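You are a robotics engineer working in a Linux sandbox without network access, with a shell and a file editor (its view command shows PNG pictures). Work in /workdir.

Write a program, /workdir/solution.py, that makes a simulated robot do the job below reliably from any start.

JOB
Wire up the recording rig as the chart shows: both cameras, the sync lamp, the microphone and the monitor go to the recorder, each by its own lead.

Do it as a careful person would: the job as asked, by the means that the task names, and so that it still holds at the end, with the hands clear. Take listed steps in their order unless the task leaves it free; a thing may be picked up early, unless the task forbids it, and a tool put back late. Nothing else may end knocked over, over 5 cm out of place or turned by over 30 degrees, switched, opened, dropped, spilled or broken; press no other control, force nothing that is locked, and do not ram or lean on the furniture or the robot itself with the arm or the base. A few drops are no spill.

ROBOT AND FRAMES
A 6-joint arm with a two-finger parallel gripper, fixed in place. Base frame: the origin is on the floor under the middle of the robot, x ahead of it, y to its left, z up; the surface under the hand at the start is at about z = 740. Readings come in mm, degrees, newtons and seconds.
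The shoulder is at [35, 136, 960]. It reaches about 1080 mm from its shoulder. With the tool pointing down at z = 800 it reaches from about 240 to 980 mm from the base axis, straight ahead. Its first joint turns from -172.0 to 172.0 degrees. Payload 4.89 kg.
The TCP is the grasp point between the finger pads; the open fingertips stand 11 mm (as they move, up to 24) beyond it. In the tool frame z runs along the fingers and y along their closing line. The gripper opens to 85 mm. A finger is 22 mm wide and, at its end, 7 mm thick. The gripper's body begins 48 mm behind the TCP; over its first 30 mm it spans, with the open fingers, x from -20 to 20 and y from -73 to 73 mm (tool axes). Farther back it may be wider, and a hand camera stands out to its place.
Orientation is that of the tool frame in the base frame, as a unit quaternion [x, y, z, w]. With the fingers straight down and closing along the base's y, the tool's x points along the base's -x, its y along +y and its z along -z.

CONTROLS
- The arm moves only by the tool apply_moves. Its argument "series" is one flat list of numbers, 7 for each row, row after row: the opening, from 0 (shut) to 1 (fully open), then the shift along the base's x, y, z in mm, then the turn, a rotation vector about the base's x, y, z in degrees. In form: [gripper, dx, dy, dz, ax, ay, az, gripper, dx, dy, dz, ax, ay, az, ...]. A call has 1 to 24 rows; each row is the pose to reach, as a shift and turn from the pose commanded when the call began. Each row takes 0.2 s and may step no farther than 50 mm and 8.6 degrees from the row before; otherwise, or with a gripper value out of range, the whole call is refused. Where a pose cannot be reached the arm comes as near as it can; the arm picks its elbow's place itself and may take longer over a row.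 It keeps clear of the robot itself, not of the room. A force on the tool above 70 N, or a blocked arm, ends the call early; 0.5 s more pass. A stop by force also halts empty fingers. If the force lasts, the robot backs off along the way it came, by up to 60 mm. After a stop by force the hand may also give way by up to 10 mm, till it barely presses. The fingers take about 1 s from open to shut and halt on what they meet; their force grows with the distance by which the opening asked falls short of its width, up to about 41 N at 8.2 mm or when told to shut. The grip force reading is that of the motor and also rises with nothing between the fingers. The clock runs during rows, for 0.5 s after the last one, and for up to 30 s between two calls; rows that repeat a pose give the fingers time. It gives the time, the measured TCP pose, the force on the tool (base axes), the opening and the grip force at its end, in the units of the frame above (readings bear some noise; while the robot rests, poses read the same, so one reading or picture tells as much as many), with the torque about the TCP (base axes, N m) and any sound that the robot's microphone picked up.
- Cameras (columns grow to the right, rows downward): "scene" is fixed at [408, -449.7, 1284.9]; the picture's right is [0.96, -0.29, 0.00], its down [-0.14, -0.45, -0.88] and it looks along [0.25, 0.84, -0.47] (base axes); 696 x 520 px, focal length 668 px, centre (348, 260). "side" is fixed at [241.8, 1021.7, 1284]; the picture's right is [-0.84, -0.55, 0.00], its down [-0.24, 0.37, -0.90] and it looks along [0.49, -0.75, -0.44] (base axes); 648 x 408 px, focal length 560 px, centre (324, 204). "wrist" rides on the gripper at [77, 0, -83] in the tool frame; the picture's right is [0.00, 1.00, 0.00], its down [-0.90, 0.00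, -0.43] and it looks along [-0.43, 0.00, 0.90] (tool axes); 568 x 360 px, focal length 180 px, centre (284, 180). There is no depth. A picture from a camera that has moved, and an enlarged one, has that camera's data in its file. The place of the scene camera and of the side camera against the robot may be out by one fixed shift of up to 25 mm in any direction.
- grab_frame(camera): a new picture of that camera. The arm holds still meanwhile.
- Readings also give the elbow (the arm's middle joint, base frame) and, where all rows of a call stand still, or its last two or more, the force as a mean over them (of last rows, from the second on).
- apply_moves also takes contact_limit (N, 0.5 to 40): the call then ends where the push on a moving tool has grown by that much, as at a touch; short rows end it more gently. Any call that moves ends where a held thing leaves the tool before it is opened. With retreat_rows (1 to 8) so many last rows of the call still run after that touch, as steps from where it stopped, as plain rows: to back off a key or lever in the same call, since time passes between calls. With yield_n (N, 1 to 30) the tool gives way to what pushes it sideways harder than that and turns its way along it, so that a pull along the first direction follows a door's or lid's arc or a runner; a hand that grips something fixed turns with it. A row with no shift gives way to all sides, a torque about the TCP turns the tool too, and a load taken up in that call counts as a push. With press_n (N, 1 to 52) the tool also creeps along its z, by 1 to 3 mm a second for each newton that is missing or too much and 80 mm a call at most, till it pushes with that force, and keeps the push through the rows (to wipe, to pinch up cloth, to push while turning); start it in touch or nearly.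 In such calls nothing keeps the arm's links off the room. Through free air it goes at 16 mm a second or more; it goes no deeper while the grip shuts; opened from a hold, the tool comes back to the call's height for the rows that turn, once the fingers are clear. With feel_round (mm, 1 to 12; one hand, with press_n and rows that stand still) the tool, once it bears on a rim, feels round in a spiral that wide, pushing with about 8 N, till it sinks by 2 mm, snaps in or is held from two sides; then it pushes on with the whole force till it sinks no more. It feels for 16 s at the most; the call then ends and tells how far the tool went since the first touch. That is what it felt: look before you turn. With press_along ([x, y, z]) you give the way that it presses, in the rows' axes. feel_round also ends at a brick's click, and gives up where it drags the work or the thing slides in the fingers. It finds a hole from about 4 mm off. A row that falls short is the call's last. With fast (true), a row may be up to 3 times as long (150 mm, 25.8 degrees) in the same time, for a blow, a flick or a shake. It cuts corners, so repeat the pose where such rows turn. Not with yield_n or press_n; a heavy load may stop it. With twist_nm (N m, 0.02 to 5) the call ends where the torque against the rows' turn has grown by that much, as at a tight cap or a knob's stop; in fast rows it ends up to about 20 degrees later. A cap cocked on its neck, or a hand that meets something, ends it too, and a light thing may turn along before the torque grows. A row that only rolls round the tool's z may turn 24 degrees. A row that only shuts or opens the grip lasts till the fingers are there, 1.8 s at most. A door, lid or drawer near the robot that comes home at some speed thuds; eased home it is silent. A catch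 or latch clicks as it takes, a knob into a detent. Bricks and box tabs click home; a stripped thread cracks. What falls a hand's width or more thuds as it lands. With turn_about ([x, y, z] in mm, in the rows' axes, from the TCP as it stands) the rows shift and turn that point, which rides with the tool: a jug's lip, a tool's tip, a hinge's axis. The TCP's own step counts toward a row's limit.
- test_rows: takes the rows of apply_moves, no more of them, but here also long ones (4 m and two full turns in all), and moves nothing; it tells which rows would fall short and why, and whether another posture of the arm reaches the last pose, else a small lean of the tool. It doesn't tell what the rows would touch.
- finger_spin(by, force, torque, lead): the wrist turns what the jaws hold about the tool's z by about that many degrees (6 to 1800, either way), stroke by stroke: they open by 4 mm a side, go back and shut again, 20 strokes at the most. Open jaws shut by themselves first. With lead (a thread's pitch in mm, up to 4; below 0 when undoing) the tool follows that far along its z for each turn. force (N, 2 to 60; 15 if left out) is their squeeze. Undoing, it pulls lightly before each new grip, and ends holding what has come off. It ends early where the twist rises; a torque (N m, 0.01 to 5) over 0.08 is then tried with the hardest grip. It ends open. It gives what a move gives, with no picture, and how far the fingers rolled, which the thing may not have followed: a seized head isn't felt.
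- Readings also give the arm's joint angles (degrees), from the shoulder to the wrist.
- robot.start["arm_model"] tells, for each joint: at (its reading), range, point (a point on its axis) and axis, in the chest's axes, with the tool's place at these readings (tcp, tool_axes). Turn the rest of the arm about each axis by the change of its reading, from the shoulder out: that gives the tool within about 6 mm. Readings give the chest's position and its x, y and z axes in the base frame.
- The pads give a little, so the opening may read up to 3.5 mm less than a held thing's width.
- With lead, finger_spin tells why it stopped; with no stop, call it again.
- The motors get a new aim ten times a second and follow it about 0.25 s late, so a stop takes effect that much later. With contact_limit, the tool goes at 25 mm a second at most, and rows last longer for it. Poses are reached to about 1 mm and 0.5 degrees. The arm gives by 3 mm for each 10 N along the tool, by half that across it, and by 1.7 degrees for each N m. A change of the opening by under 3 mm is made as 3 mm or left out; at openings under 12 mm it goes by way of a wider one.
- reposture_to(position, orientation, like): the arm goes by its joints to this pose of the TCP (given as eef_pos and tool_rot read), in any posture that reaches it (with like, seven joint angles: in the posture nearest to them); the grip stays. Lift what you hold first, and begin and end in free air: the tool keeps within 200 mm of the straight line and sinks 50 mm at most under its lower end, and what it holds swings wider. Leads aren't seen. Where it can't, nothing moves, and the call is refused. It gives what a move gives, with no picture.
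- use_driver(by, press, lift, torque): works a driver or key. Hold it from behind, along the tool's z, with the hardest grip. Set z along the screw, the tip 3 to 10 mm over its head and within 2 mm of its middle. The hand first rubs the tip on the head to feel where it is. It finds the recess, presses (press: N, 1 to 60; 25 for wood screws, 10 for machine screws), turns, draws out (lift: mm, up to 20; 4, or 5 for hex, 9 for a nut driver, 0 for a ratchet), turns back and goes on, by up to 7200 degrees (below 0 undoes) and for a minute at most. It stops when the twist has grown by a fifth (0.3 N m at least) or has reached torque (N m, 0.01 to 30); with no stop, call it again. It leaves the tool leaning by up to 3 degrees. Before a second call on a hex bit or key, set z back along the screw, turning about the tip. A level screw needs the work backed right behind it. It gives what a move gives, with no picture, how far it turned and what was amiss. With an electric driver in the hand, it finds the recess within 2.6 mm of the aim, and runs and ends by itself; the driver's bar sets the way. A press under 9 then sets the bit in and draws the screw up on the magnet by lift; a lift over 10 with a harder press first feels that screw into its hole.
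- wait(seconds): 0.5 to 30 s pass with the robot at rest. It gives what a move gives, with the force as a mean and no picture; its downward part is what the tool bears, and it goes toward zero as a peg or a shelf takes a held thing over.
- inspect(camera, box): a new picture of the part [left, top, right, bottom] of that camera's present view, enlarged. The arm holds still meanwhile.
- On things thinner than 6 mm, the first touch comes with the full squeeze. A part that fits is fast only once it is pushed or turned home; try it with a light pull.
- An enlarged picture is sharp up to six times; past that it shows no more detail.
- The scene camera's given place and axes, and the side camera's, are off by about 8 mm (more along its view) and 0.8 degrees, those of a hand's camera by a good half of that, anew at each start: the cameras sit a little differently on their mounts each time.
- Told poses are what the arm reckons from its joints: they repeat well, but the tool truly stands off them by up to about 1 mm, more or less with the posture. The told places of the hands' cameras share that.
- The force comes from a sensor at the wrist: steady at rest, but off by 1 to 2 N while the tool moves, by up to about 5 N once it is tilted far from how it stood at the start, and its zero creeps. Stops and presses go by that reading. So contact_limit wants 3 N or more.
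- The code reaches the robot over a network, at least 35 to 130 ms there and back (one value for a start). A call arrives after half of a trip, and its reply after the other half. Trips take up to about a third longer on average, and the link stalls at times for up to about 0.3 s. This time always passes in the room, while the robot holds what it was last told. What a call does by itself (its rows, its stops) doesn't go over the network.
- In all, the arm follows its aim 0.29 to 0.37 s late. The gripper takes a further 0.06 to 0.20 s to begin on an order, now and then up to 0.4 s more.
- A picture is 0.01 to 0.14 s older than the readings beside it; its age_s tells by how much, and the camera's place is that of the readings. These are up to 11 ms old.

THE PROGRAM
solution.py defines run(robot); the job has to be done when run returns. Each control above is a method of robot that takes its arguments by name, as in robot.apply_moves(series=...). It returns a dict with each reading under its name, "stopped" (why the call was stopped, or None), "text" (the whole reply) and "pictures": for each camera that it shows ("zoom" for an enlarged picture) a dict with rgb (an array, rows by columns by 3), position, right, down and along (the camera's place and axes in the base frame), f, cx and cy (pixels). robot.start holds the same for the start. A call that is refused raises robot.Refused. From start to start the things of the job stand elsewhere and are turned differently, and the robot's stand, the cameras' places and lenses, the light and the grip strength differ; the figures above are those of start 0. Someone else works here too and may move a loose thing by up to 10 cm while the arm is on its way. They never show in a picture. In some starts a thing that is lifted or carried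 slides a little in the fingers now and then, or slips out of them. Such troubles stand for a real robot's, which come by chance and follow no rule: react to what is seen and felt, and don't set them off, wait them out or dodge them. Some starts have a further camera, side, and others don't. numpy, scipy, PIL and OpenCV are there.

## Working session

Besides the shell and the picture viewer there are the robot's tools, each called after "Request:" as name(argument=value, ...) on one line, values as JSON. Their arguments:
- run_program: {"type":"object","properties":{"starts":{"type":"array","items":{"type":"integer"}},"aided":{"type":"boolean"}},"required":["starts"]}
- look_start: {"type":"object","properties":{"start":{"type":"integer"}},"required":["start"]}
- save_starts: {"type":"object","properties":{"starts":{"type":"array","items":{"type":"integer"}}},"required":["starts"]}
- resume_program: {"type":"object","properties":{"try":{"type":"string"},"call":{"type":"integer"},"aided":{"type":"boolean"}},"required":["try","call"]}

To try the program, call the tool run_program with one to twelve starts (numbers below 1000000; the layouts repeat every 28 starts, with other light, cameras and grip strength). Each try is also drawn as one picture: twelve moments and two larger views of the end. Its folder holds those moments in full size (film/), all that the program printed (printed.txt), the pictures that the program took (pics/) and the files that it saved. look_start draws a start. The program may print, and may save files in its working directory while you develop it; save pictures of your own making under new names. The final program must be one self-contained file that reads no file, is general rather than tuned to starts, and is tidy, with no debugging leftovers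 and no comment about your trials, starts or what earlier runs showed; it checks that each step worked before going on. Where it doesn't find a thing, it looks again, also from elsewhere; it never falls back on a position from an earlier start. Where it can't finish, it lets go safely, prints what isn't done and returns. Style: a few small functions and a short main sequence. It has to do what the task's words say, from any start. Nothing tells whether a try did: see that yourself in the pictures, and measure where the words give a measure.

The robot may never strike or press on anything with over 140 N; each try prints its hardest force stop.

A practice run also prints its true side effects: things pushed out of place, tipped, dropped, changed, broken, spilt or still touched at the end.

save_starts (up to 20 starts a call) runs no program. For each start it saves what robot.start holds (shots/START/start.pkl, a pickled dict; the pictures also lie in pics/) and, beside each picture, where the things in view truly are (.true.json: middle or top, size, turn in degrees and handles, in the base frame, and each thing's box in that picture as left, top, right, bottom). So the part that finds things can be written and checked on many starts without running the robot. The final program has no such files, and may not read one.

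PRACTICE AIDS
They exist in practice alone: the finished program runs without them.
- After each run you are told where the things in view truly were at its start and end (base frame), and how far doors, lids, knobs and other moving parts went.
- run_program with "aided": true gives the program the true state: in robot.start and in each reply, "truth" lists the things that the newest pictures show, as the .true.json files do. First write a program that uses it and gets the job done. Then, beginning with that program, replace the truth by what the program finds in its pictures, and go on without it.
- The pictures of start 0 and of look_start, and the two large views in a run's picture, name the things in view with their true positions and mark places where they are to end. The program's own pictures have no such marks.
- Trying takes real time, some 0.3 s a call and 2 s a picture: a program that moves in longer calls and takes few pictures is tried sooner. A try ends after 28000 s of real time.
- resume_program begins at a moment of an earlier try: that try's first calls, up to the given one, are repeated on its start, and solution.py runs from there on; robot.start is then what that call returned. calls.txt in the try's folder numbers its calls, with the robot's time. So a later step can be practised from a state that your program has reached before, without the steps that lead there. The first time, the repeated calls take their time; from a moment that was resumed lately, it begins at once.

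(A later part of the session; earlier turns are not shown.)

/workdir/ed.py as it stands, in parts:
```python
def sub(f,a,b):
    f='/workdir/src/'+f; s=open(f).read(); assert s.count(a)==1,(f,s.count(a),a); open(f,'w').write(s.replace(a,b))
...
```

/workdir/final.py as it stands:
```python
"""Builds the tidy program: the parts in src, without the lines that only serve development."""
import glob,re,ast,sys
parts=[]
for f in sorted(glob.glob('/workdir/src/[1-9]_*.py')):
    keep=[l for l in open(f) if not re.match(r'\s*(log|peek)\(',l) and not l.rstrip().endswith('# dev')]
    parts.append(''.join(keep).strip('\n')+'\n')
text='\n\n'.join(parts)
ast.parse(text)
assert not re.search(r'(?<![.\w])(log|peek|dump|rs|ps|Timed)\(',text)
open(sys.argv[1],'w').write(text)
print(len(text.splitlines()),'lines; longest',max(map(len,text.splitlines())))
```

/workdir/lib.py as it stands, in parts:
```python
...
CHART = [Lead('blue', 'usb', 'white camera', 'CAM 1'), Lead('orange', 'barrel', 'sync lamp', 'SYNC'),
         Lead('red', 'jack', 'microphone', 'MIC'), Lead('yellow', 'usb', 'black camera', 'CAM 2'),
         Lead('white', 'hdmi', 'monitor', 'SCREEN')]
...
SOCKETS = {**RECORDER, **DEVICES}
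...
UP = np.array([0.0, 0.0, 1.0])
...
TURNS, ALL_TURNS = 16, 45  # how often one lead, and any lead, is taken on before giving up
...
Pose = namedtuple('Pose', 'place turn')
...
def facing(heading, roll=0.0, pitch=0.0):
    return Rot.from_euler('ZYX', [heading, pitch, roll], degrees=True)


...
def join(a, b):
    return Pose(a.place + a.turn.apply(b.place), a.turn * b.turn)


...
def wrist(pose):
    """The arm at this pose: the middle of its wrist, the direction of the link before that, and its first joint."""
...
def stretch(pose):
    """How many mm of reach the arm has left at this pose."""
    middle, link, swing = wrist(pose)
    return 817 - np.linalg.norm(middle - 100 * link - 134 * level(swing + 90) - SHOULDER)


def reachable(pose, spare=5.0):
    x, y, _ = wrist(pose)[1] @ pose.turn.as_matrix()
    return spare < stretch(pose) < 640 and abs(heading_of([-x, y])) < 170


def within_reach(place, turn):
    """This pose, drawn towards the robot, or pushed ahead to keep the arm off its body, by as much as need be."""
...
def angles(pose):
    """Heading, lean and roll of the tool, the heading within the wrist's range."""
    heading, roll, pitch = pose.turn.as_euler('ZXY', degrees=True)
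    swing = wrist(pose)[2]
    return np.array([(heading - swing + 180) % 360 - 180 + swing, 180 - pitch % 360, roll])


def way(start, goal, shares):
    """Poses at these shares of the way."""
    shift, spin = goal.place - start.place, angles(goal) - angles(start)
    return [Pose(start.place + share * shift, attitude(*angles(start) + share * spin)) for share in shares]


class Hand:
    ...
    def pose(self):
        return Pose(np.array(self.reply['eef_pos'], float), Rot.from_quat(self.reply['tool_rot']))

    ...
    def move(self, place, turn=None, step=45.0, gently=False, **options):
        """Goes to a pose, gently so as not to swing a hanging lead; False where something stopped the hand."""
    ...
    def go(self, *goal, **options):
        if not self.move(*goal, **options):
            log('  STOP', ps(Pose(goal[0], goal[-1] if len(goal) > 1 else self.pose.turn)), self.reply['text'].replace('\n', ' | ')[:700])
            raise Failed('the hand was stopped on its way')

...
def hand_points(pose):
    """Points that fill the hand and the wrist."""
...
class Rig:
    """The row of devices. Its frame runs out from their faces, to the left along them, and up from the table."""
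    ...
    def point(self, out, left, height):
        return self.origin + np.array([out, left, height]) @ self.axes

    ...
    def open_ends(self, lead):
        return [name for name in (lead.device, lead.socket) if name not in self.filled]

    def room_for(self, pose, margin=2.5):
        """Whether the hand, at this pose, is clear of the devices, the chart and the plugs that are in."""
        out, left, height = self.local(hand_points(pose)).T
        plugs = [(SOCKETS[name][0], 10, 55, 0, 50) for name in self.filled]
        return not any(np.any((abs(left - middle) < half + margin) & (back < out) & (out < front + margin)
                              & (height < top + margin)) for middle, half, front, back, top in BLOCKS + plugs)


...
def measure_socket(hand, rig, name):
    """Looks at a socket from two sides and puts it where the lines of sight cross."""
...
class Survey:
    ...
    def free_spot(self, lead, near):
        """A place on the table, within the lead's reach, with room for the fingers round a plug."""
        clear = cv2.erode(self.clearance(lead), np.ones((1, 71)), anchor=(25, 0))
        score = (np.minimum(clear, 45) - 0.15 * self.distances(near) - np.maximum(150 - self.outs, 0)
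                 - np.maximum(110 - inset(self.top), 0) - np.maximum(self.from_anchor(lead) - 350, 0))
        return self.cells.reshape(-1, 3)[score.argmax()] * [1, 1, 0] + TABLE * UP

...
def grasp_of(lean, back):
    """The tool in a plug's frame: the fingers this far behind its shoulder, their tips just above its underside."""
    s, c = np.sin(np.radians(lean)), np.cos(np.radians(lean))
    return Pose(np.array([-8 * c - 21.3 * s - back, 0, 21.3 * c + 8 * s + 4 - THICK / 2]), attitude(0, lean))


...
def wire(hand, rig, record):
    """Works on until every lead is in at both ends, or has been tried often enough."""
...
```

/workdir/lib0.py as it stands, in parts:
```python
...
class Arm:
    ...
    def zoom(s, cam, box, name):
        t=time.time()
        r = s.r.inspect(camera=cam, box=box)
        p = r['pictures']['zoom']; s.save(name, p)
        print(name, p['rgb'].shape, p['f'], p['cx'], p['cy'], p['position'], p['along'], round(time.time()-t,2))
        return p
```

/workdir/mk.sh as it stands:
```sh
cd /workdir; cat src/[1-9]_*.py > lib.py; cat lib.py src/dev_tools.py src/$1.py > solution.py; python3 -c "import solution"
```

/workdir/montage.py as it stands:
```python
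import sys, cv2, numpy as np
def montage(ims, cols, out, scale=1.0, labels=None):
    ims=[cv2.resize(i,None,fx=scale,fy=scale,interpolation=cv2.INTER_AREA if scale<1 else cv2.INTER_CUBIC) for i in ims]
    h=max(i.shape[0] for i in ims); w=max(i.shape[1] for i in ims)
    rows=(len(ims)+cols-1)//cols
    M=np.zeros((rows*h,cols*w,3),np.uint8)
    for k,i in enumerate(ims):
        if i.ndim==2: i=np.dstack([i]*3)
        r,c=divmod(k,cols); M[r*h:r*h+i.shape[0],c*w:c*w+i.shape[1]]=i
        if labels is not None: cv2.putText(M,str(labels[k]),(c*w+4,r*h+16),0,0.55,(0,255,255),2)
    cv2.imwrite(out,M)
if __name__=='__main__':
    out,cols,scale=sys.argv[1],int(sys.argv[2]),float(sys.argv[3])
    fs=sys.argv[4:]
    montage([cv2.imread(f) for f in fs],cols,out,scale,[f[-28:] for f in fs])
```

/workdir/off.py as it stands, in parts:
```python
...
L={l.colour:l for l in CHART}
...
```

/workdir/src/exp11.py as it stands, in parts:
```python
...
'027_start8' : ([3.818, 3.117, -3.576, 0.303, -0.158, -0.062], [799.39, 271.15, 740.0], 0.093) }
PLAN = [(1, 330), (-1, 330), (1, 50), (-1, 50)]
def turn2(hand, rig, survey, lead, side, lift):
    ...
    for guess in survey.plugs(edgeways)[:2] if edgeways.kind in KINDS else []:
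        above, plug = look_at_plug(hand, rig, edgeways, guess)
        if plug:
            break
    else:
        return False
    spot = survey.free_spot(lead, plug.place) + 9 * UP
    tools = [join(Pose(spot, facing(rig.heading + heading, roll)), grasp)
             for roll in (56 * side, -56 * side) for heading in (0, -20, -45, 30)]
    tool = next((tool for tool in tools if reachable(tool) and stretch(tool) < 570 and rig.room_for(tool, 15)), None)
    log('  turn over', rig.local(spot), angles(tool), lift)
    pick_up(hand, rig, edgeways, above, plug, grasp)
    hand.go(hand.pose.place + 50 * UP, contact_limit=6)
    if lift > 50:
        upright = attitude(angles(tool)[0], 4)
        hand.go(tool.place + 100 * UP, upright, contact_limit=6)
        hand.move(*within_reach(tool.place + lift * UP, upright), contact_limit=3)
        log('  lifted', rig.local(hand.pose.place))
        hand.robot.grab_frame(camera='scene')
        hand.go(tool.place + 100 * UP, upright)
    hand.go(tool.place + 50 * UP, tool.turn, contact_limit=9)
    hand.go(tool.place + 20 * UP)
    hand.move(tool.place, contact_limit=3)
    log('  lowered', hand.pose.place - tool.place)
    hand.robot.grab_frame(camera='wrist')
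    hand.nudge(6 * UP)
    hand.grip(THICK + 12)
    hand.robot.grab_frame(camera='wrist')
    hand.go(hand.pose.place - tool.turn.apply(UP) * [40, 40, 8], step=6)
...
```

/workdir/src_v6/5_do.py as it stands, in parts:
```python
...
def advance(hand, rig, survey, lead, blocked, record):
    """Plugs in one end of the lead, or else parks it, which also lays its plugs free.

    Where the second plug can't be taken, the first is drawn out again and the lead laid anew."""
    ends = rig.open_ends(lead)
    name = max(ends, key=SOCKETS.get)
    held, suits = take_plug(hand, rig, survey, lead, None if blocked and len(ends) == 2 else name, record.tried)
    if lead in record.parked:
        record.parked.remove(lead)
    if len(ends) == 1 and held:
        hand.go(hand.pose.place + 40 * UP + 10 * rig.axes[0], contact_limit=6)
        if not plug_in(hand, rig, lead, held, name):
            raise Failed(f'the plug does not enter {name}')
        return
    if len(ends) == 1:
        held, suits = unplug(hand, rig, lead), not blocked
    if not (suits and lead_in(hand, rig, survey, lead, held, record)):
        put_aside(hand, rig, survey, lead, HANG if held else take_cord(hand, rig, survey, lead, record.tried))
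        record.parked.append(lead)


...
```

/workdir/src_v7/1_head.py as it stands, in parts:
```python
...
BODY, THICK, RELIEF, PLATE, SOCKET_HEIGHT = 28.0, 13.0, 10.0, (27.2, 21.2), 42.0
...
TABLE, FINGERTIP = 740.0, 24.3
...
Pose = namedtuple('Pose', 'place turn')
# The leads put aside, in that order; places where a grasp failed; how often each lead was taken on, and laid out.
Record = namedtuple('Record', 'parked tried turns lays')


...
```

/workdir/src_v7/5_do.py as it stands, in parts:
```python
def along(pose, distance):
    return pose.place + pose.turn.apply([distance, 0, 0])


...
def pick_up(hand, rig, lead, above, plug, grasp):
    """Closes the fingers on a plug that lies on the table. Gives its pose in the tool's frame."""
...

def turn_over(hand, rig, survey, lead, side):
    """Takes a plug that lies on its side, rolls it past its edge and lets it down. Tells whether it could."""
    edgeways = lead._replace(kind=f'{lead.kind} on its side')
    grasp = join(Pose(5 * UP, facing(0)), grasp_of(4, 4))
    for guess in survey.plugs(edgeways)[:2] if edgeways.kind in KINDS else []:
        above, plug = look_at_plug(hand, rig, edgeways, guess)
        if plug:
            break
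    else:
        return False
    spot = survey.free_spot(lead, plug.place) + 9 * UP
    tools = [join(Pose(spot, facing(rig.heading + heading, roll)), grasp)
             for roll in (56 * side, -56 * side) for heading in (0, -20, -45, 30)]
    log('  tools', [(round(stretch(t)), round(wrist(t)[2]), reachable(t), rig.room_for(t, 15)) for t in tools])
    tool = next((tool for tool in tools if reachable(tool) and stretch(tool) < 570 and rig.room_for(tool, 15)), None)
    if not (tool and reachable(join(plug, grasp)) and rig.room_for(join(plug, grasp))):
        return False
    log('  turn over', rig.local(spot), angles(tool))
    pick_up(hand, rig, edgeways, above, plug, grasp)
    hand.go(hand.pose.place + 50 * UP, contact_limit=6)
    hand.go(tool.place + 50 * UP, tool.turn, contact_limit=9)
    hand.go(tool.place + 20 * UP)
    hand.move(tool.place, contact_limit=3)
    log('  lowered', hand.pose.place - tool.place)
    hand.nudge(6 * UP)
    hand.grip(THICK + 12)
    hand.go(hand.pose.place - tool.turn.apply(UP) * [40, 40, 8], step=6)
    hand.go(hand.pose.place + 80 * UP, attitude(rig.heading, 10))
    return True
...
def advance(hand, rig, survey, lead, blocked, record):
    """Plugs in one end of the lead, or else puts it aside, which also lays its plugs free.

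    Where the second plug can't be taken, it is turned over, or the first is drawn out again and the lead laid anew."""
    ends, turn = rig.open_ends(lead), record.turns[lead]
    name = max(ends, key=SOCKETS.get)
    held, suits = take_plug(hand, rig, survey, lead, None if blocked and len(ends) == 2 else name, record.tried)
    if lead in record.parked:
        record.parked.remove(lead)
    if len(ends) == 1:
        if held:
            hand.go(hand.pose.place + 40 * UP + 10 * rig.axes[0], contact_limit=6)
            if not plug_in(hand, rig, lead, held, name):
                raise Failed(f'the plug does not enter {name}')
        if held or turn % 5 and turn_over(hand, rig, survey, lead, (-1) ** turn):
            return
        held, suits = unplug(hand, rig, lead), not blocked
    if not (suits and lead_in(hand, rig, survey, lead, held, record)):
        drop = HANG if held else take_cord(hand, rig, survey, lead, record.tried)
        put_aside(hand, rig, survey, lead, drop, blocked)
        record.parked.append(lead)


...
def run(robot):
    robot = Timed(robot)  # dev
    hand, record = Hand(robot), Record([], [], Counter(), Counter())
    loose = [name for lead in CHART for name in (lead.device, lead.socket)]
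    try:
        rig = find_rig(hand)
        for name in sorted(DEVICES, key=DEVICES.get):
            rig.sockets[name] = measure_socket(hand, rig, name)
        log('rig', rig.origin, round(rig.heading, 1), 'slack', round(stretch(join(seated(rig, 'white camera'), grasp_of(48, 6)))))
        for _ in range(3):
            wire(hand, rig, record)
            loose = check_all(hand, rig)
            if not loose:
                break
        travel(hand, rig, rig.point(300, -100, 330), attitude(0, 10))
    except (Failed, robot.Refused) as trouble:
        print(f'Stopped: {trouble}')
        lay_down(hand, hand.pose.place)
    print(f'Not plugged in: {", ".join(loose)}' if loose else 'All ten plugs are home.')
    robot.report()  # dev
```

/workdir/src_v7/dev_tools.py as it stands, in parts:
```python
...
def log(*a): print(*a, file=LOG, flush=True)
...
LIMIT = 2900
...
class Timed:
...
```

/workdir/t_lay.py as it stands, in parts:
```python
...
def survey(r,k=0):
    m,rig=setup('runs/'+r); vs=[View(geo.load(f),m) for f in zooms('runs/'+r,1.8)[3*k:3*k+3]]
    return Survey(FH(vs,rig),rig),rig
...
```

View /workdir/v1.png

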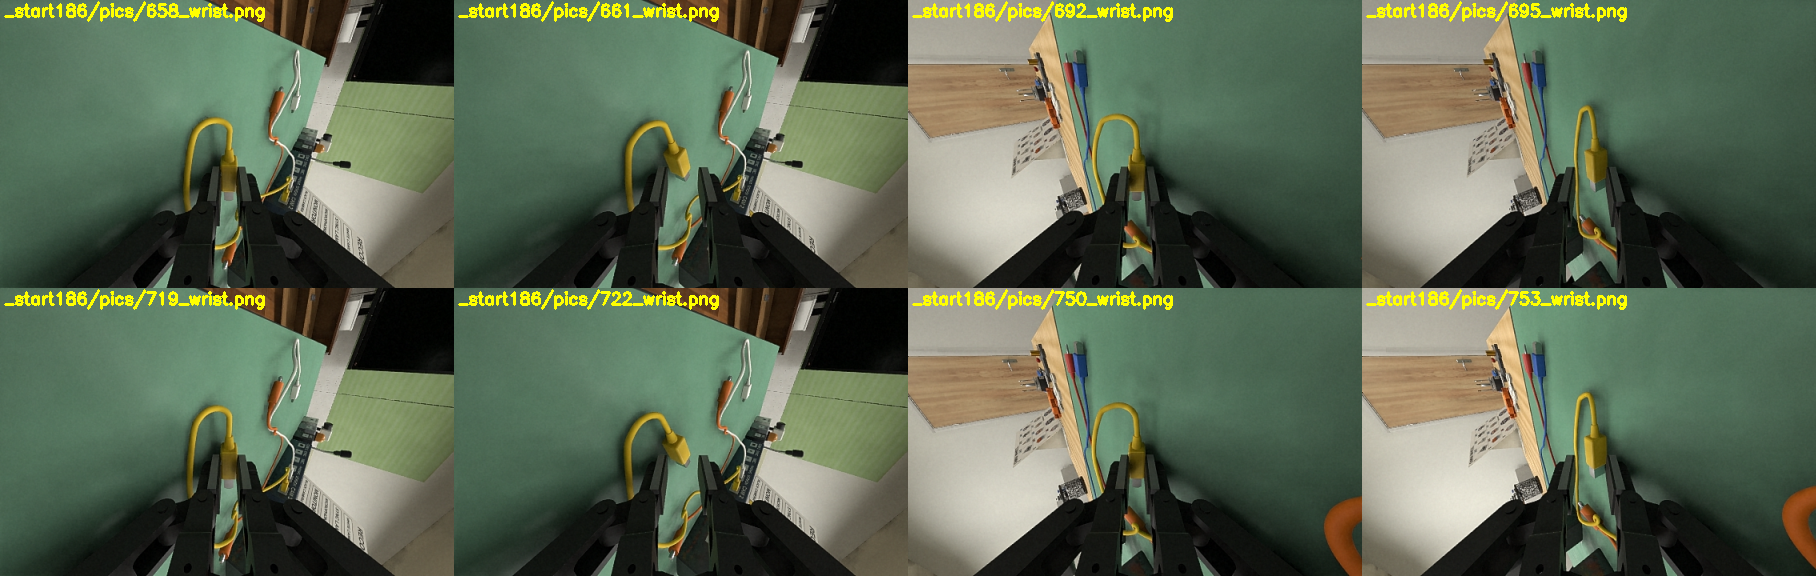

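View /workdir/v2.png

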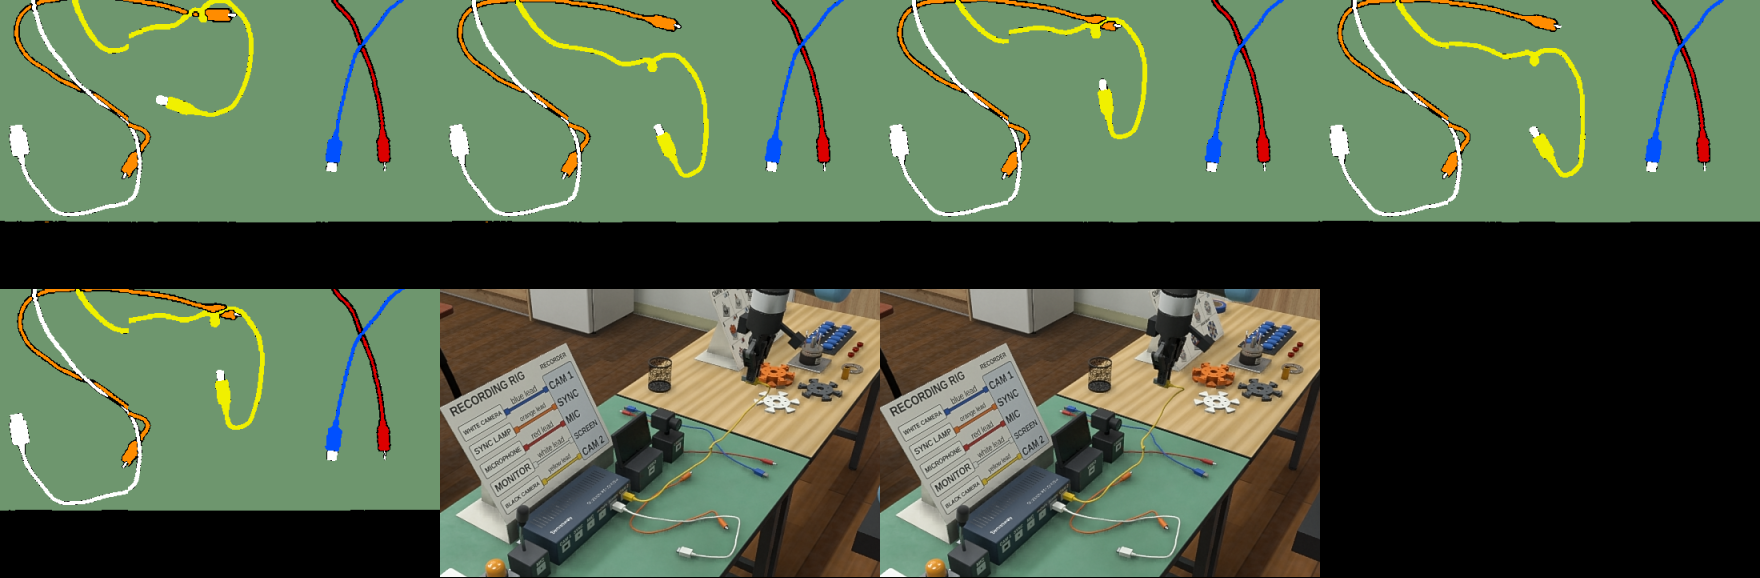

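```bash
cd /workdir; python3 - <<'E'
from off import *
grasp = join(Pose(5 * UP, facing(0)), grasp_of(4, 4))
for o in [(650,270),(650,420),(700,420),(800,270),(800,320),(750,370)]:
    rig=Rig(np.array([*o,740.]),0)
    print(o)
    for name in ('CAM 2','SCREEN','white camera'):
        turn=facing(rig.heading-105,0,-35); a=rig.sockets[name]+38*rig.axes[0]
        ps_=[join(Pose(a+turn.apply([L,0,0]),turn),grasp) for L in (380,550)]
        s=' '.join('%d/%d/%s'%(stretch(p),wrist(p)[2],reachable(p)) for p in ps_)
        spot=rig.point(200,SOCKETS[name][0]-280,9)
        t=[(h,r,join(Pose(spot,facing(h,r)),grasp)) for h in (-110,-90,-70,-45) for r in (56,-56)]
        print('  ',name,s,' | ',' '.join('%d,%d:%d%s'%(h,r,stretch(p),'' if reachable(p) and rig.room_for(p,15) else 'X') for h,r,p in t))
E
```

```text
(650, 270)
   CAM 2 348/-12/True 323/-28/True  |  -110,56:652X -110,-56:256X -90,56:693X -90,-56:273X -70,56:700X -70,-56:311X -45,56:594 -45,-56:386X
   SCREEN 339/-6/True 326/-23/True  |  -110,56:648X -110,-56:267X -90,56:690X -90,-56:277X -70,56:726X -70,-56:308X -45,56:634 -45,-56:375X
   white camera 112/34/True 172/26/True  |  -110,56:403 -110,-56:201X -90,56:450 -90,-56:154X -70,56:497 -70,-56:127X -45,56:541 -45,-56:123X
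(650, 420)
   CAM 2 308/4/True 316/-11/True  |  -110,56:623 -110,-56:279X -90,56:663X -90,-56:275X -70,56:712X -70,-56:290X -45,56:709X -45,-56:338X
   SCREEN 289/9/True 306/-5/True  |  -110,56:605 -110,-56:279X -90,56:646X -90,-56:268X -70,56:687X -70,-56:277X -45,56:723X -45,-56:317X
   white camera 2/43/False 77/37/True  |  -110,56:267X -110,-56:123X -90,56:322 -90,-56:63X -70,56:370 -70,-56:24X -45,56:421 -45,-56:6X
(700, 420)
   CAM 2 266/4/True 276/-10/True  |  -110,56:585 -110,-56:228X -90,56:626 -90,-56:224X -70,56:656X -70,-56:240X -45,56:654X -45,-56:290X
   SCREEN 249/8/True 267/-5/True  |  -110,56:568 -110,-56:228X -90,56:611 -90,-56:218X -70,56:643X -70,-56:228X -45,56:659X -45,-56:271X
   white camera -25/41/False 48/35/True  |  -110,56:248 -110,-56:82X -90,56:300 -90,-56:24X -70,56:349 -70,-56:-11X -45,56:395 -45,-56:-24X
(800, 270)
   CAM 2 209/-9/True 196/-21/True  |  -110,56:518 -110,-56:107X -90,56:537 -90,-56:121X -70,56:536 -70,-56:156X -45,56:486 -45,-56:231X
   SCREEN 203/-5/True 199/-17/True  |  -110,56:518 -110,-56:116X -90,56:543 -90,-56:124X -70,56:547 -70,-56:154X -45,56:511 -45,-56:223X
   white camera 11/29/True 71/21/True  |  -110,56:315 -110,-56:63X -90,56:364 -90,-56:22X -70,56:407 -70,-56:4X -45,56:434 -45,-56:13X
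(800, 320)
   CAM 2 202/-5/True 199/-17/True  |  -110,56:517 -110,-56:117X -90,56:543 -90,-56:124X -70,56:548 -70,-56:154X -45,56:513 -45,-56:222X
   SCREEN 193/-1/True 198/-13/True  |  -110,56:512 -110,-56:123X -90,56:543 -90,-56:125X -70,56:553 -70,-56:149X -45,56:530 -45,-56:210X
   white camera -20/32/False 45/24/True  |  -110,56:278 -110,-56:43X -90,56:327 -90,-56:-1X -70,56:372 -70,-56:-24X -45,56:403 -45,-56:-19X
(750, 370)
   CAM 2 238/0/True 241/-14/True  |  -110,56:557 -110,-56:174X -90,56:591 -90,-56:176X -70,56:607 -70,-56:199X -45,56:583 -45,-56:259X
   SCREEN 224/3/True 236/-9/True  |  -110,56:545 -110,-56:177X -90,56:583 -90,-56:173X -70,56:604 -70,-56:191X -45,56:596 -45,-56:244X
   white camera -20/36/False 49/30/True  |  -110,56:267 -110,-56:65X -90,56:317 -90,-56:14X -70,56:364 -70,-56:-15X -45,56:404 -45,-56:-19X
```

```bash
cd /workdir; python3 - <<'E'
s=open('src/exp11.py').read()
a=s.index("    if lift > 50:"); b=s.index("    hand.go(tool.place + 50 * UP, tool.turn")
s=s[:a]+'''    turn = facing(rig.heading - 105, 0, -35)
    anchor = rig.sockets['CAM 2'] + 38 * rig.axes[0]
    near, far = (join(Pose(anchor + turn.apply([d, 0, 0]), turn), grasp) for d in (330, 550))
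    hand.go(*near, contact_limit=5)
    f0 = hand.force
    hand.move(*far, step=2.5, contact_limit=3)
    log('  taut', np.linalg.norm(hand.pose.place - far.place), hand.force - f0, hand.reply['text'][:400].replace('\\n', ' | '))
    hand.robot.grab_frame(camera='scene')
    if lift:
        hand.go(*near)
'''+s[b:]
s=s.replace("for heading in (0, -20, -45, 30)]","for heading in (-70, -45, -20, 0, 30)]").replace("stretch(tool) < 570","stretch(tool) < 600")
s=s.replace("PLAN = [(1, 330), (-1, 330), (1, 50), (-1, 50)]","PLAN = [(1, 0), (-1, 0)]")
open('src/exp12.py','w').write(s)
E
sh mk.sh exp12
```

```text
(no output)
```

Request:
resume_program(try="029_start186", call=568, aided=true)

```text
start 186: the program ran to its end; ended at 1493 s after 70 calls; force stops 0; side effects: rr yellow lead b is still touched; picture: runs/031_start186/film.png
truly, at the start (base frame, mm): blue lead middle [648.0, 190.0, 743.0]; blue plug middle [632.0, 335.0, 746.0], turned 3.0 degrees; blue plug middle [678.0, 338.0, 746.0], turned -4.0 degrees; orange lead middle [514.0, 579.0, 743.0]; orange plug middle [472.0, 432.0, 746.0], turned 168.0 degrees; orange plug middle [516.0, 440.0, 746.0], turned 170.0 degrees; red lead middle [639.0, 277.0, 744.0]; red plug middle [599.0, 424.0, 746.0], turned 14.0 degrees; red plug middle [634.0, 421.0, 746.0], turned 10.0 degrees; white lead middle [490.0, 707.0, 745.0]; white plug middle [516.0, 561.0, 747.0], turned -169.0 degrees; white plug middle [555.0, 578.0, 747.0], turned -160.0 degrees; yellow lead middle [558.0, 671.0, 744.0]; yellow plug middle [603.0, 538.0, 746.0], turned -150.0 degrees; yellow plug middle [642.0, 541.0, 746.0], turned -155.0 degrees
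truly, at the end (base frame, mm): blue lead middle [715.0, -103.0, 744.0]; blue plug middle [471.0, -27.0, 746.0], turned 81.0 degrees; blue plug middle [971.0, -120.0, 747.0], turned -89.0 degrees; orange lead middle [600.0, 271.0, 746.0]; orange plug middle [641.0, 115.0, 749.0], turned -14.0 degrees; orange plug middle [455.0, 225.0, 747.0], turned -123.0 degrees; red lead middle [721.0, -61.0, 743.0]; red plug middle [970.0, -90.0, 747.0], turned -88.0 degrees; red plug middle [471.0, -89.0, 747.0], turned 93.0 degrees; white lead middle [491.0, 285.0, 756.0]; white plug middle [682.0, 351.0, 782.0], turned -90.0 degrees; white plug middle [480.0, 366.0, 747.0], turned -80.0 degrees; yellow lead middle [534.0, 147.0, 758.0]; yellow plug middle [687.0, 304.0, 782.0], turned -87.0 degrees; yellow plug middle [489.0, 118.0, 749.0], turned 178.0 degrees
try 1 0 map00
  look 0.81 [ 167.1 -241.4    8. ] [71.  0.  0.] 
  turn over [ 200. -316.    9.] [-19.9   4.   56. ] 0
  refit 0.7 [ 167.2 -241.8    8.2] [71. -0.  0.]
  short -0.4
  grip 13.1
  taut 32.45680047502679 [ 0.8  1.8 -0.9] t: 1414.3 | eef_pos: [559.7, -81.5, 1091.4] | tool_rot: [0.748, 0.573, -0.266, 0.202] | force: [0.6, 3.5, -2.9] | torque: [-0.28, 0.06, -0.08] | grip_width: 12.8 | grasp_force: 23.5 | joint angles: [-7.3, 6.3, 0.0, 97.3, 97.2, 128.6, 99.9] | elbow: [107.0, 0.9, 1382.2] | joints allow a turn about the tool's z of: [70.0, -270.0] | chest position: [-0.1, 0.0, 960.1] | chest axes: [[1.0, 0.0, -0.0001], [0.0, 1.0, -0.0001]
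  lowered [0.7 0.4 5.6]
try -1 0 map01
  look 0.41 [ 225.7 -303.1    8. ] [-167.    0.    0.] 
  look 0.1 [  45.5 -137.7    8. ] [87.  0.  0.] 
no side plug
end map02
  look 0.69 [ 197.5 -297.9    6.5] [8. 0. 0.] 
  refit 0.4 [ 197.2 -298.4   10.3] [ 7. -9. -1.]
  short 0.4
  grip 13.1
END the fingers did not close on the plug alone
```

```bash
cd /workdir; cp final_028.py solution.py; cat > t_x.py <<'E'
import cv2,glob,sys
from montage import montage
r='runs/'+sys.argv[1]
k=lambda f:int(f.split('/')[-1].split('_')[0])
ims=[cv2.imread(f)[380:,650:1200] for f in sorted(glob.glob(r+'/map*.png'))]
ims+=[cv2.imread(f)[:360,100:650] for f in sorted(glob.glob(r+'/pics/*scene.png'),key=k) if k(f)>500]
ims+=[cv2.imread(f) for f in sorted(glob.glob(r+'/pics/*wrist.png'),key=k)[1:]]
ims+=[cv2.imread(f) for f in sorted(glob.glob(r+'/pics/*zoom.png'),key=k)[-2:]]
montage(ims,4,'v2.png',0.75)
E
python3 t_x.py 031_start186
```

```text
(no output)
```

View /workdir/v2.png

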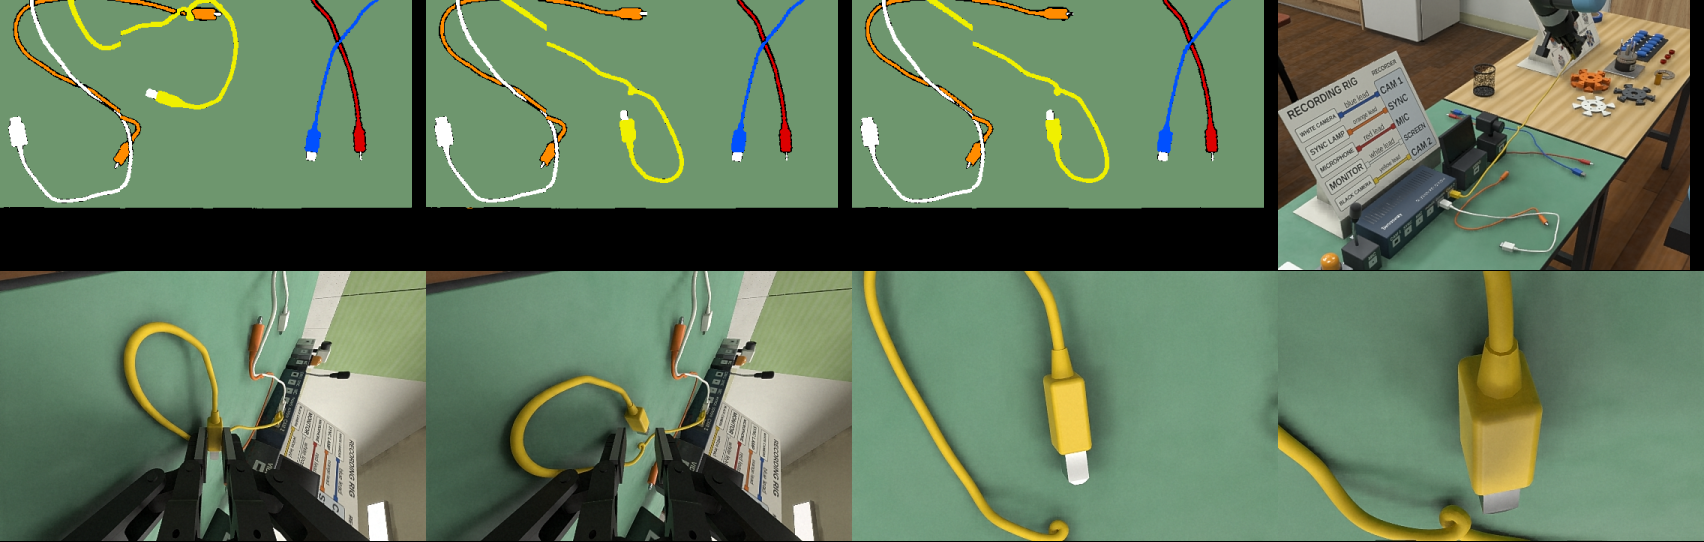

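```bash
cd /workdir; sh mk.sh exp12
```

```text
(no output)
```

Request:
resume_program(try="027_start8", call=550, aided=true)

```text
start 8: the program ran to its end; ended at 1483 s after 70 calls; force stops 0; side effects: rr yellow lead a is still touched; picture: runs/032_start8/film.png
truly, at the start (base frame, mm): blue lead middle [671.0, 69.0, 743.0]; blue plug middle [677.0, 218.0, 746.0], turned -10.0 degrees; blue plug middle [716.0, 211.0, 746.0], turned -10.0 degrees; orange lead middle [620.0, 447.0, 747.0]; orange plug middle [571.0, 311.0, 746.0], turned 172.0 degrees; orange plug middle [611.0, 305.0, 746.0], turned 172.0 degrees; red lead middle [571.0, -18.0, 743.0]; red plug middle [642.0, 114.0, 746.0], turned -36.0 degrees; red plug middle [674.0, 89.0, 747.0], turned -37.0 degrees; white lead middle [586.0, 529.0, 743.0]; white plug middle [592.0, 383.0, 746.0], turned -170.0 degrees; white plug middle [631.0, 390.0, 746.0], turned -170.0 degrees; yellow lead middle [756.0, 493.0, 743.0]; yellow plug middle [730.0, 347.0, 746.0], turned 178.0 degrees; yellow plug middle [770.0, 346.0, 746.0], turned 178.0 degrees
truly, at the end (base frame, mm): blue lead middle [809.0, -208.0, 745.0]; blue plug middle [1042.0, -263.0, 747.0], turned -81.0 degrees; blue plug middle [563.0, -185.0, 746.0], turned 85.0 degrees; orange lead middle [807.0, -206.0, 748.0]; orange plug middle [564.0, -261.0, 747.0], turned 89.0 degrees; orange plug middle [1053.0, -204.0, 747.0], turned -70.0 degrees; red lead middle [808.0, -254.0, 743.0]; red plug middle [573.0, -214.0, 747.0], turned 104.0 degrees; red plug middle [1051.0, -233.0, 747.0], turned -83.0 degrees; white lead middle [693.0, 298.0, 744.0]; white plug middle [648.0, 530.0, 748.0], turned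 2.0 degrees; white plug middle [642.0, 66.0, 746.0], turned 170.0 degrees; yellow lead middle [712.0, -10.0, 761.0]; yellow plug middle [647.0, -136.0, 747.0], turned 97.0 degrees; yellow plug middle [786.0, 154.0, 782.0], turned -86.0 degrees
try 1 0 map00
  look 0.81 [ 191.3 -299.6    8. ] [-23.   0.   0.] 
  turn over [ 154. -385.    9.] [-69.9   4.   56. ] 0
  refit 0.76 [ 191.8 -299.2    7.9] [-23.  -1.  -1.]
  short 0.2
  grip 13.3
  taut 11.92620569108836 [ 1.   2.2 -1.2] t: 1397.7 | eef_pos: [654.7, -245.6, 1103.0] | tool_rot: [0.746, 0.576, -0.263, 0.207] | force: [2.0, -0.3, -2.0] | torque: [0.23, 0.25, -0.09] | grip_width: 12.7 | grasp_force: 27.8 | joint angles: [-20.9, 19.5, 0.0, 82.3, 107.2, 128.8, 81.8] | elbow: [194.9, -44.1, 1360.9] | joints allow a turn about the tool's z of: [90.0, -250.0] | chest position: [0.1, 0.2, 959.8] | chest axes: [[1.0, 0.0, -0.0001], [0.0, 1.0, 0.0
  lowered [ 0.  -0.4  2.2]
try -1 0 map01
  look 0.55 [ 163.1 -410.2    8. ] [-170.    0.    0.] 
  look 0.27 [  68.2 -154.9    8. ] [-121.    0.    0.] 
no side plug
end map02
  look 0.74 [ 163.5 -408.6    6.5] [-173.    0.    0.] 
  refit 0.68 [ 163.9 -407.9    6.6] [-173.    3.    0.]
  short 0.3
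  grip 16.1
took True
```

```bash
cd /workdir; cat > /tmp/e.py <<'E'
import sys; sys.path.insert(0,'/workdir')
from ed import *
sub('1_head.py',"""# The leads put aside, in that order; places where a grasp failed; how often each lead was taken on, and laid out.
Record = namedtuple('Record', 'parked tried turns lays')
""","""# The leads put aside, in that order; places where a grasp failed; how often each lead was taken on, laid out, rolled.
Record = namedtuple('Record', 'parked tried turns lays rolls')
""")
sub('5_do.py',"Record([], [], Counter(), Counter())","Record([], [], Counter(), Counter(), Counter())")
sub('5_do.py','''def turn_over(hand, rig, survey, lead, side):
    """Takes a plug that lies on its side, rolls it past its edge and lets it down. Tells whether it could."""
''','''def straighten(hand, rig, lead, grasp):
    """Draws the held plug gently away from the one that is in, until the cord between them is taut."""
    name, other = sorted((lead.device, lead.socket), key=lambda end: end not in rig.filled)
    turn = facing(rig.heading + (105 if SOCKETS[other] > SOCKETS[name] else -105), 0, -35)
    anchor = Pose(rig.sockets[name] + (BODY + RELIEF) * rig.axes[0], turn)
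    slack, taut = (within_reach(*join(Pose(along(anchor, length), turn), grasp)) for length in (330, 550))
    if hand.move(*slack, contact_limit=5):
        hand.move(*taut, step=2.5, contact_limit=3)
    log('  taut', round(np.linalg.norm(hand.pose.place - taut.place)), hand.force)


def turn_over(hand, rig, survey, lead, rolls):
    """Takes a plug that lies on its side, rolls it past its edge and lets it down. Tells whether it could.

    A bend in the cord would roll it back, so the cord is straightened first. The way of the roll alternates."""
''')
sub('5_do.py',"""    spot = survey.free_spot(lead, plug.place) + 9 * UP
""","""    spot, side = survey.free_spot(lead, plug.place) + 9 * UP, (-1) ** rolls[lead]
""")
sub('5_do.py',"for heading in (0, -20, -45, 30)]","for heading in (-70, -45, -20, 0, 30)]")
sub('5_do.py',"stretch(tool) < 570","stretch(tool) < 600")
sub('5_do.py',"""    pick_up(hand, rig, edgeways, above, plug, grasp)
    hand.go(hand.pose.place + 50 * UP, contact_limit=6)
""","""    rolls[lead] += 1
    pick_up(hand, rig, edgeways, above, plug, grasp)
    hand.go(hand.pose.place + 50 * UP, contact_limit=6)
    straighten(hand, rig, lead, grasp)
""")
sub('5_do.py',"""    ends, turn = rig.open_ends(lead), record.turns[lead]
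""","""    ends = rig.open_ends(lead)
""")
sub('5_do.py',"if held or turn % 5 and turn_over(hand, rig, survey, lead, (-1) ** turn):","if held or record.turns[lead] % 5 and turn_over(hand, rig, survey, lead, record.rolls):")
E
python3 /tmp/e.py; sh mk.sh none; python3 - <<'E'
from off import *
grasp = join(Pose(5 * UP, facing(0)), grasp_of(4, 4))
class H:
    def __init__(s,p): s.pose=p; s.P=[]; s.force=0
    def move(s,place,turn,**k):
        g=Pose(place,turn); s.P+=way(s.pose,g,np.linspace(.05,1,20)); s.pose=g; return True
for o in [(650,270),(650,420),(700,420),(800,270),(800,320),(750,370)]:
    rig=Rig(np.array([*o,740.]),0)
    for c,name,left in [('yellow','CAM 2',-385),('white','SCREEN',-350),('blue','white camera',100),('yellow','black camera',-150),('white','monitor',-50),('blue','CAM 1',300)]:
        rig.filled={name}; out=[]
        for hd in (-170,-90,0,90):
            p=join(Pose(rig.point(190,left,58),facing(hd)),grasp)
            h=H(p); straighten(h,rig,L[c],grasp)
            for side in (1,-1):
                t=[join(Pose(rig.point(180,left,9),facing(a,r)),grasp) for r in (56*side,-56*side) for a in (-70,-45,-20,0,30)]
                t=next((x for x in t if reachable(x) and stretch(x)<600 and rig.room_for(x,15)),None)
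                if t is None: out.append('none'); continue
                P=h.P+way(h.pose,Pose(t.place+50*UP,t.turn),np.linspace(.05,1,20))
                bad=[('r' if not reachable(q,0) else 'o')+str(i) for i,q in enumerate(P) if not(reachable(q,0) and rig.room_for(q,10))]
                low=min(hand_points(q)[:,2].min() for q in P)-TABLE
                if bad or low<20: out.append('%d/%d:%s..%s low%d'%(hd,side,bad[:1],bad[-1:],low))
        if out: print(o,name,out)
E
```

```text
(650, 270) monitor ["-170/1:['r0']..['r1'] low41", "-170/-1:['r0']..['r1'] low41"]
(650, 420) CAM 2 ["-170/1:['r52']..['r55'] low41", "-90/1:['r52']..['r55'] low41", "0/1:['r52']..['r55'] low41", "90/1:['r52']..['r55'] low41"]
(700, 420) black camera ["-170/1:['r0']..['r0'] low41", "-170/-1:['r0']..['r0'] low41"]
(800, 320) monitor ["-170/1:['r0']..['r0'] low41", "-170/-1:['r0']..['r0'] low41"]
```

```bash
cd /workdir; python3 - <<'E'
from off import *
grasp = join(Pose(5 * UP, facing(0)), grasp_of(4, 4))
class H:
    def __init__(s,p): s.pose=p; s.P=[]; s.force=0
    def move(s,place,turn,**k):
        g=Pose(place,turn); s.P.append(g); s.pose=g; return True
for o in [(650,270),(650,320),(650,370),(650,420),(700,370),(700,420)]:
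  rig=Rig(np.array([*o,740.]),0)
  for c,name,left in [('yellow','CAM 2',-385),('yellow','CAM 2',-320),('white','SCREEN',-350)]:
    rig.filled={name}
    h=H(join(Pose(rig.point(190,left,58),facing(-90)),grasp)); straighten(h,rig,L[c],grasp)
    t=[join(Pose(rig.point(180,left,9),facing(a,r)),grasp) for r in (56,-56) for a in (-70,-45,-20,0,30)]
    t=next((x for x in t if reachable(x) and stretch(x)<600 and rig.room_for(x,15)),None)
    print(o,name,angles(t).round(),round(stretch(t)),[round(max(stretch(q) for q in way(a,Pose(t.place+50*UP,t.turn),np.linspace(.05,1,20)))) for a in h.P])
E
cat > src/exp13.py <<'E'
CFGS = {'029_start186' : ([-1.894, -2.142, 9.71, 0.216, 0.086, -0.417], [699.67, 418.98, 740.0], 0.104) ,
'027_start8' : ([3.818, 3.117, -3.576, 0.303, -0.158, -0.062], [799.39, 271.15, 740.0], 0.093) }
def run(robot):
    global LIMIT; LIMIT = 420
    x = robot.start['t']
    m, o, h = CFGS['029_start186' if abs(x - 1348.5) < 5 else '027_start8']
    robot = Timed(robot); robot.start = {**robot.wait(seconds=0.5), 'pictures': robot.grab_frame(camera='wrist')['pictures']}
    hand, rig, L = Hand(robot), Rig(np.array(o), h), {l.colour: l for l in CHART}
    hand.mount, rig.filled = np.array(m), {'CAM 2'}
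    try:
        rig.sockets['black camera'] = measure_socket(hand, rig, 'black camera')
        wire(hand, rig, Record([], [], Counter({l: TURNS * (l.colour != 'yellow') for l in CHART}) - Counter({l: 9 for l in CHART if 0}), Counter(), Counter()))
    except (Done, Failed) as e: log('END', e)
    print(open('log.txt').read()[-2500:])
ALL_TURNS = 99
E
sh mk.sh exp13
```

```text
(650, 270) CAM 2 [-45.   4.  56.] 592 [654, 628]
(650, 270) CAM 2 [-20.   4.  56.] 524 [635, 599]
(650, 270) SCREEN [-20.   4.  56.] 502 [633, 597]
(650, 320) CAM 2 [-20.   4.  56.] 513 [638, 603]
(650, 320) CAM 2 [-20.   4.  56.] 559 [653, 627]
(650, 320) SCREEN [-20.   4.  56.] 539 [651, 624]
(650, 370) CAM 2 [-20.   4.  56.] 549 [654, 629]
(650, 370) CAM 2 [-20.   4.  56.] 590 [666, 651]
(650, 370) SCREEN [-20.   4.  56.] 572 [663, 646]
(650, 420) CAM 2 [-20.   4.  56.] 582 [666, 651]
(650, 420) CAM 2 [ 0.  4. 56.] 520 [640, 628]
(650, 420) SCREEN [ 0.  4. 56.] 507 [639, 627]
(700, 370) CAM 2 [-20.   4.  56.] 510 [601, 587]
(700, 370) CAM 2 [-20.   4.  56.] 546 [611, 605]
(700, 370) SCREEN [-20.   4.  56.] 530 [609, 601]
(700, 420) CAM 2 [-20.   4.  56.] 538 [611, 606]
(700, 420) CAM 2 [-20.   4.  56.] 567 [614, 617]
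(700, 420) SCREEN [-20.   4.  56.] 555 [614, 615]
```

Request:
resume_program(try="027_start8", call=550, aided=false)

```text
start 8: the program ran to its end; ended at 1510 s after 85 calls; force stops 0; side effects: none; picture: runs/033_start8/film.png
truly, at the start (base frame, mm): blue lead middle [671.0, 69.0, 743.0]; blue plug middle [677.0, 218.0, 746.0], turned -10.0 degrees; blue plug middle [716.0, 211.0, 746.0], turned -10.0 degrees; orange lead middle [620.0, 447.0, 747.0]; orange plug middle [571.0, 311.0, 746.0], turned 172.0 degrees; orange plug middle [611.0, 305.0, 746.0], turned 172.0 degrees; red lead middle [571.0, -18.0, 743.0]; red plug middle [642.0, 114.0, 746.0], turned -36.0 degrees; red plug middle [674.0, 89.0, 747.0], turned -37.0 degrees; white lead middle [586.0, 529.0, 743.0]; white plug middle [592.0, 383.0, 746.0], turned -170.0 degrees; white plug middle [631.0, 390.0, 746.0], turned -170.0 degrees; yellow lead middle [756.0, 493.0, 743.0]; yellow plug middle [730.0, 347.0, 746.0], turned 178.0 degrees; yellow plug middle [770.0, 346.0, 746.0], turned 178.0 degrees
truly, at the end (base frame, mm): blue lead middle [809.0, -208.0, 745.0]; blue plug middle [1042.0, -263.0, 747.0], turned -81.0 degrees; blue plug middle [563.0, -185.0, 746.0], turned 85.0 degrees; orange lead middle [807.0, -206.0, 748.0]; orange plug middle [564.0, -261.0, 747.0], turned 89.0 degrees; red lead middle [808.0, -254.0, 743.0]; red plug middle [573.0, -214.0, 747.0], turned 104.0 degrees; white lead middle [693.0, 298.0, 744.0]; white plug middle [648.0, 530.0, 748.0], turned 2.0 degrees; white plug middle [642.0, 66.0, 746.0], turned 168.0 degrees; yellow lead middle [659.0, 13.0, 763.0]; yellow plug middle [786.0, -115.0, 782.0], turned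 -91.0 degrees; yellow plug middle [786.0, 154.0, 782.0], turned -87.0 degrees; wiring chart middle [1052.0, 238.0, 903.0], turned -91.0 degrees
  free ['yellow'] {}
yellow  ['black camera'] t 1350.5 map00
  look 0.45 [ 190.5 -299.1    6.5] [-21.   0.   0.] 
  look 0.23 [ 234.1 -276.9    6.5] [-39.   0.   0.] 
  look 0.8 [ 191.6 -299.4    8. ] [-23.   0.   0.] 
  tools [(491, -43, np.True_, True), (450, -47, np.True_, True), (346, -46, np.True_, True), (255, -43, np.True_, True), (146, -36, np.True_, True), (109, -11, np.True_, False), (182, -6, np.True_, False), (284, -3, np.True_, True), (357, -3, np.True_, True), (428, -9, np.True_, True)]
  turn over [ 153. -385.    9.] [-69.9   4.   56. ]
  refit 0.74 [ 191.9 -299.2    7.9] [-23.  -0.  -1.]
  short -0.1
  grip 12.7
  taut 12 [ 2.1  0.  -2. ]
  lowered [ 0.  -0.5  2.1]
  free ['yellow'] {}
yellow  ['black camera'] t 1447.4 map01
  look 0.76 [ 161.1 -409.8    6.5] [-173.    0.    0.] 
  refit 0.68 [ 161.5 -409.2    6.9] [-173.    3.   -0.]
  short 0.5
  grip 16.1
  held 0.51 [0.1 1.3 0.1] [0.7 3.7 0. ]
  push 12.9:3(2) 12.4:4(3) 11.7:4(2) 10.4:6(1) 8.1:4(1) 7.6:6(1) 6.9:9(1) 6.0:13(2) 2.8:8(1)S
```

```bash
cd /workdir; python3 -c "
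from ed import *
sub('5_do.py','stretch(tool) < 600','stretch(tool) < 570')"; python3 final.py /workdir/solution.py; awk 'length>120 {print NR": "$0}' solution.py; python3 -c "import solution"; python3 /tmp/unused.py; diff final_028.py solution.py; cp solution.py final_034.py; cp -r src src_v8
```

```text
1008 lines; longest 120
unused def run
undefined set()
56,57c56,57
< # The leads put aside, in that order; places where a grasp failed; how often each lead was taken on, and laid out.
< Record = namedtuple('Record', 'parked tried turns lays')
---
> # The leads put aside, in that order; places where a grasp failed; how often each lead was taken on, laid out, rolled.
> Record = namedtuple('Record', 'parked tried turns lays rolls')
864,865c864,877
< def turn_over(hand, rig, survey, lead, side):
<     """Takes a plug that lies on its side, rolls it past its edge and lets it down. Tells whether it could."""
---
> def straighten(hand, rig, lead, grasp):
>     """Draws the held plug gently away from the one that is in, until the cord between them is taut."""
>     name, other = sorted((lead.device, lead.socket), key=lambda end: end not in rig.filled)
>     turn = facing(rig.heading + (105 if SOCKETS[other] > SOCKETS[name] else -105), 0, -35)
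>     anchor = Pose(rig.sockets[name] + (BODY + RELIEF) * rig.axes[0], turn)
>     slack, taut = (within_reach(*join(Pose(along(anchor, length), turn), grasp)) for length in (330, 550))
>     if hand.move(*slack, contact_limit=5):
>         hand.move(*taut, step=2.5, contact_limit=3)
> 
> 
> def turn_over(hand, rig, survey, lead, rolls):
>     """Takes a plug that lies on its side, rolls it past its edge and lets it down. Tells whether it could.
> 
>     A bend in the cord would roll it back, so the cord is straightened first. The way of the roll alternates."""
874c886
<     spot = survey.free_spot(lead, plug.place) + 9 * UP
---
>     spot, side = survey.free_spot(lead, plug.place) + 9 * UP, (-1) ** rolls[lead]
876c888
<              for roll in (56 * side, -56 * side) for heading in (0, -20, -45, 30)]
---
>              for roll in (56 * side, -56 * side) for heading in (-70, -45, -20, 0, 30)]
879a892
>     rolls[lead] += 1
881a895
>     straighten(hand, rig, lead, grasp)
935c949
<     ends, turn = rig.open_ends(lead), record.turns[lead]
---
>     ends = rig.open_ends(lead)
945c959
<         if held or turn % 5 and turn_over(hand, rig, survey, lead, (-1) ** turn):
---
>         if held or record.turns[lead] % 5 and turn_over(hand, rig, survey, lead, record.rolls):
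979c993
<     hand, record = Hand(robot), Record([], [], Counter(), Counter())
---
>     hand, record = Hand(robot), Record([], [], Counter(), Counter(), Counter())
```

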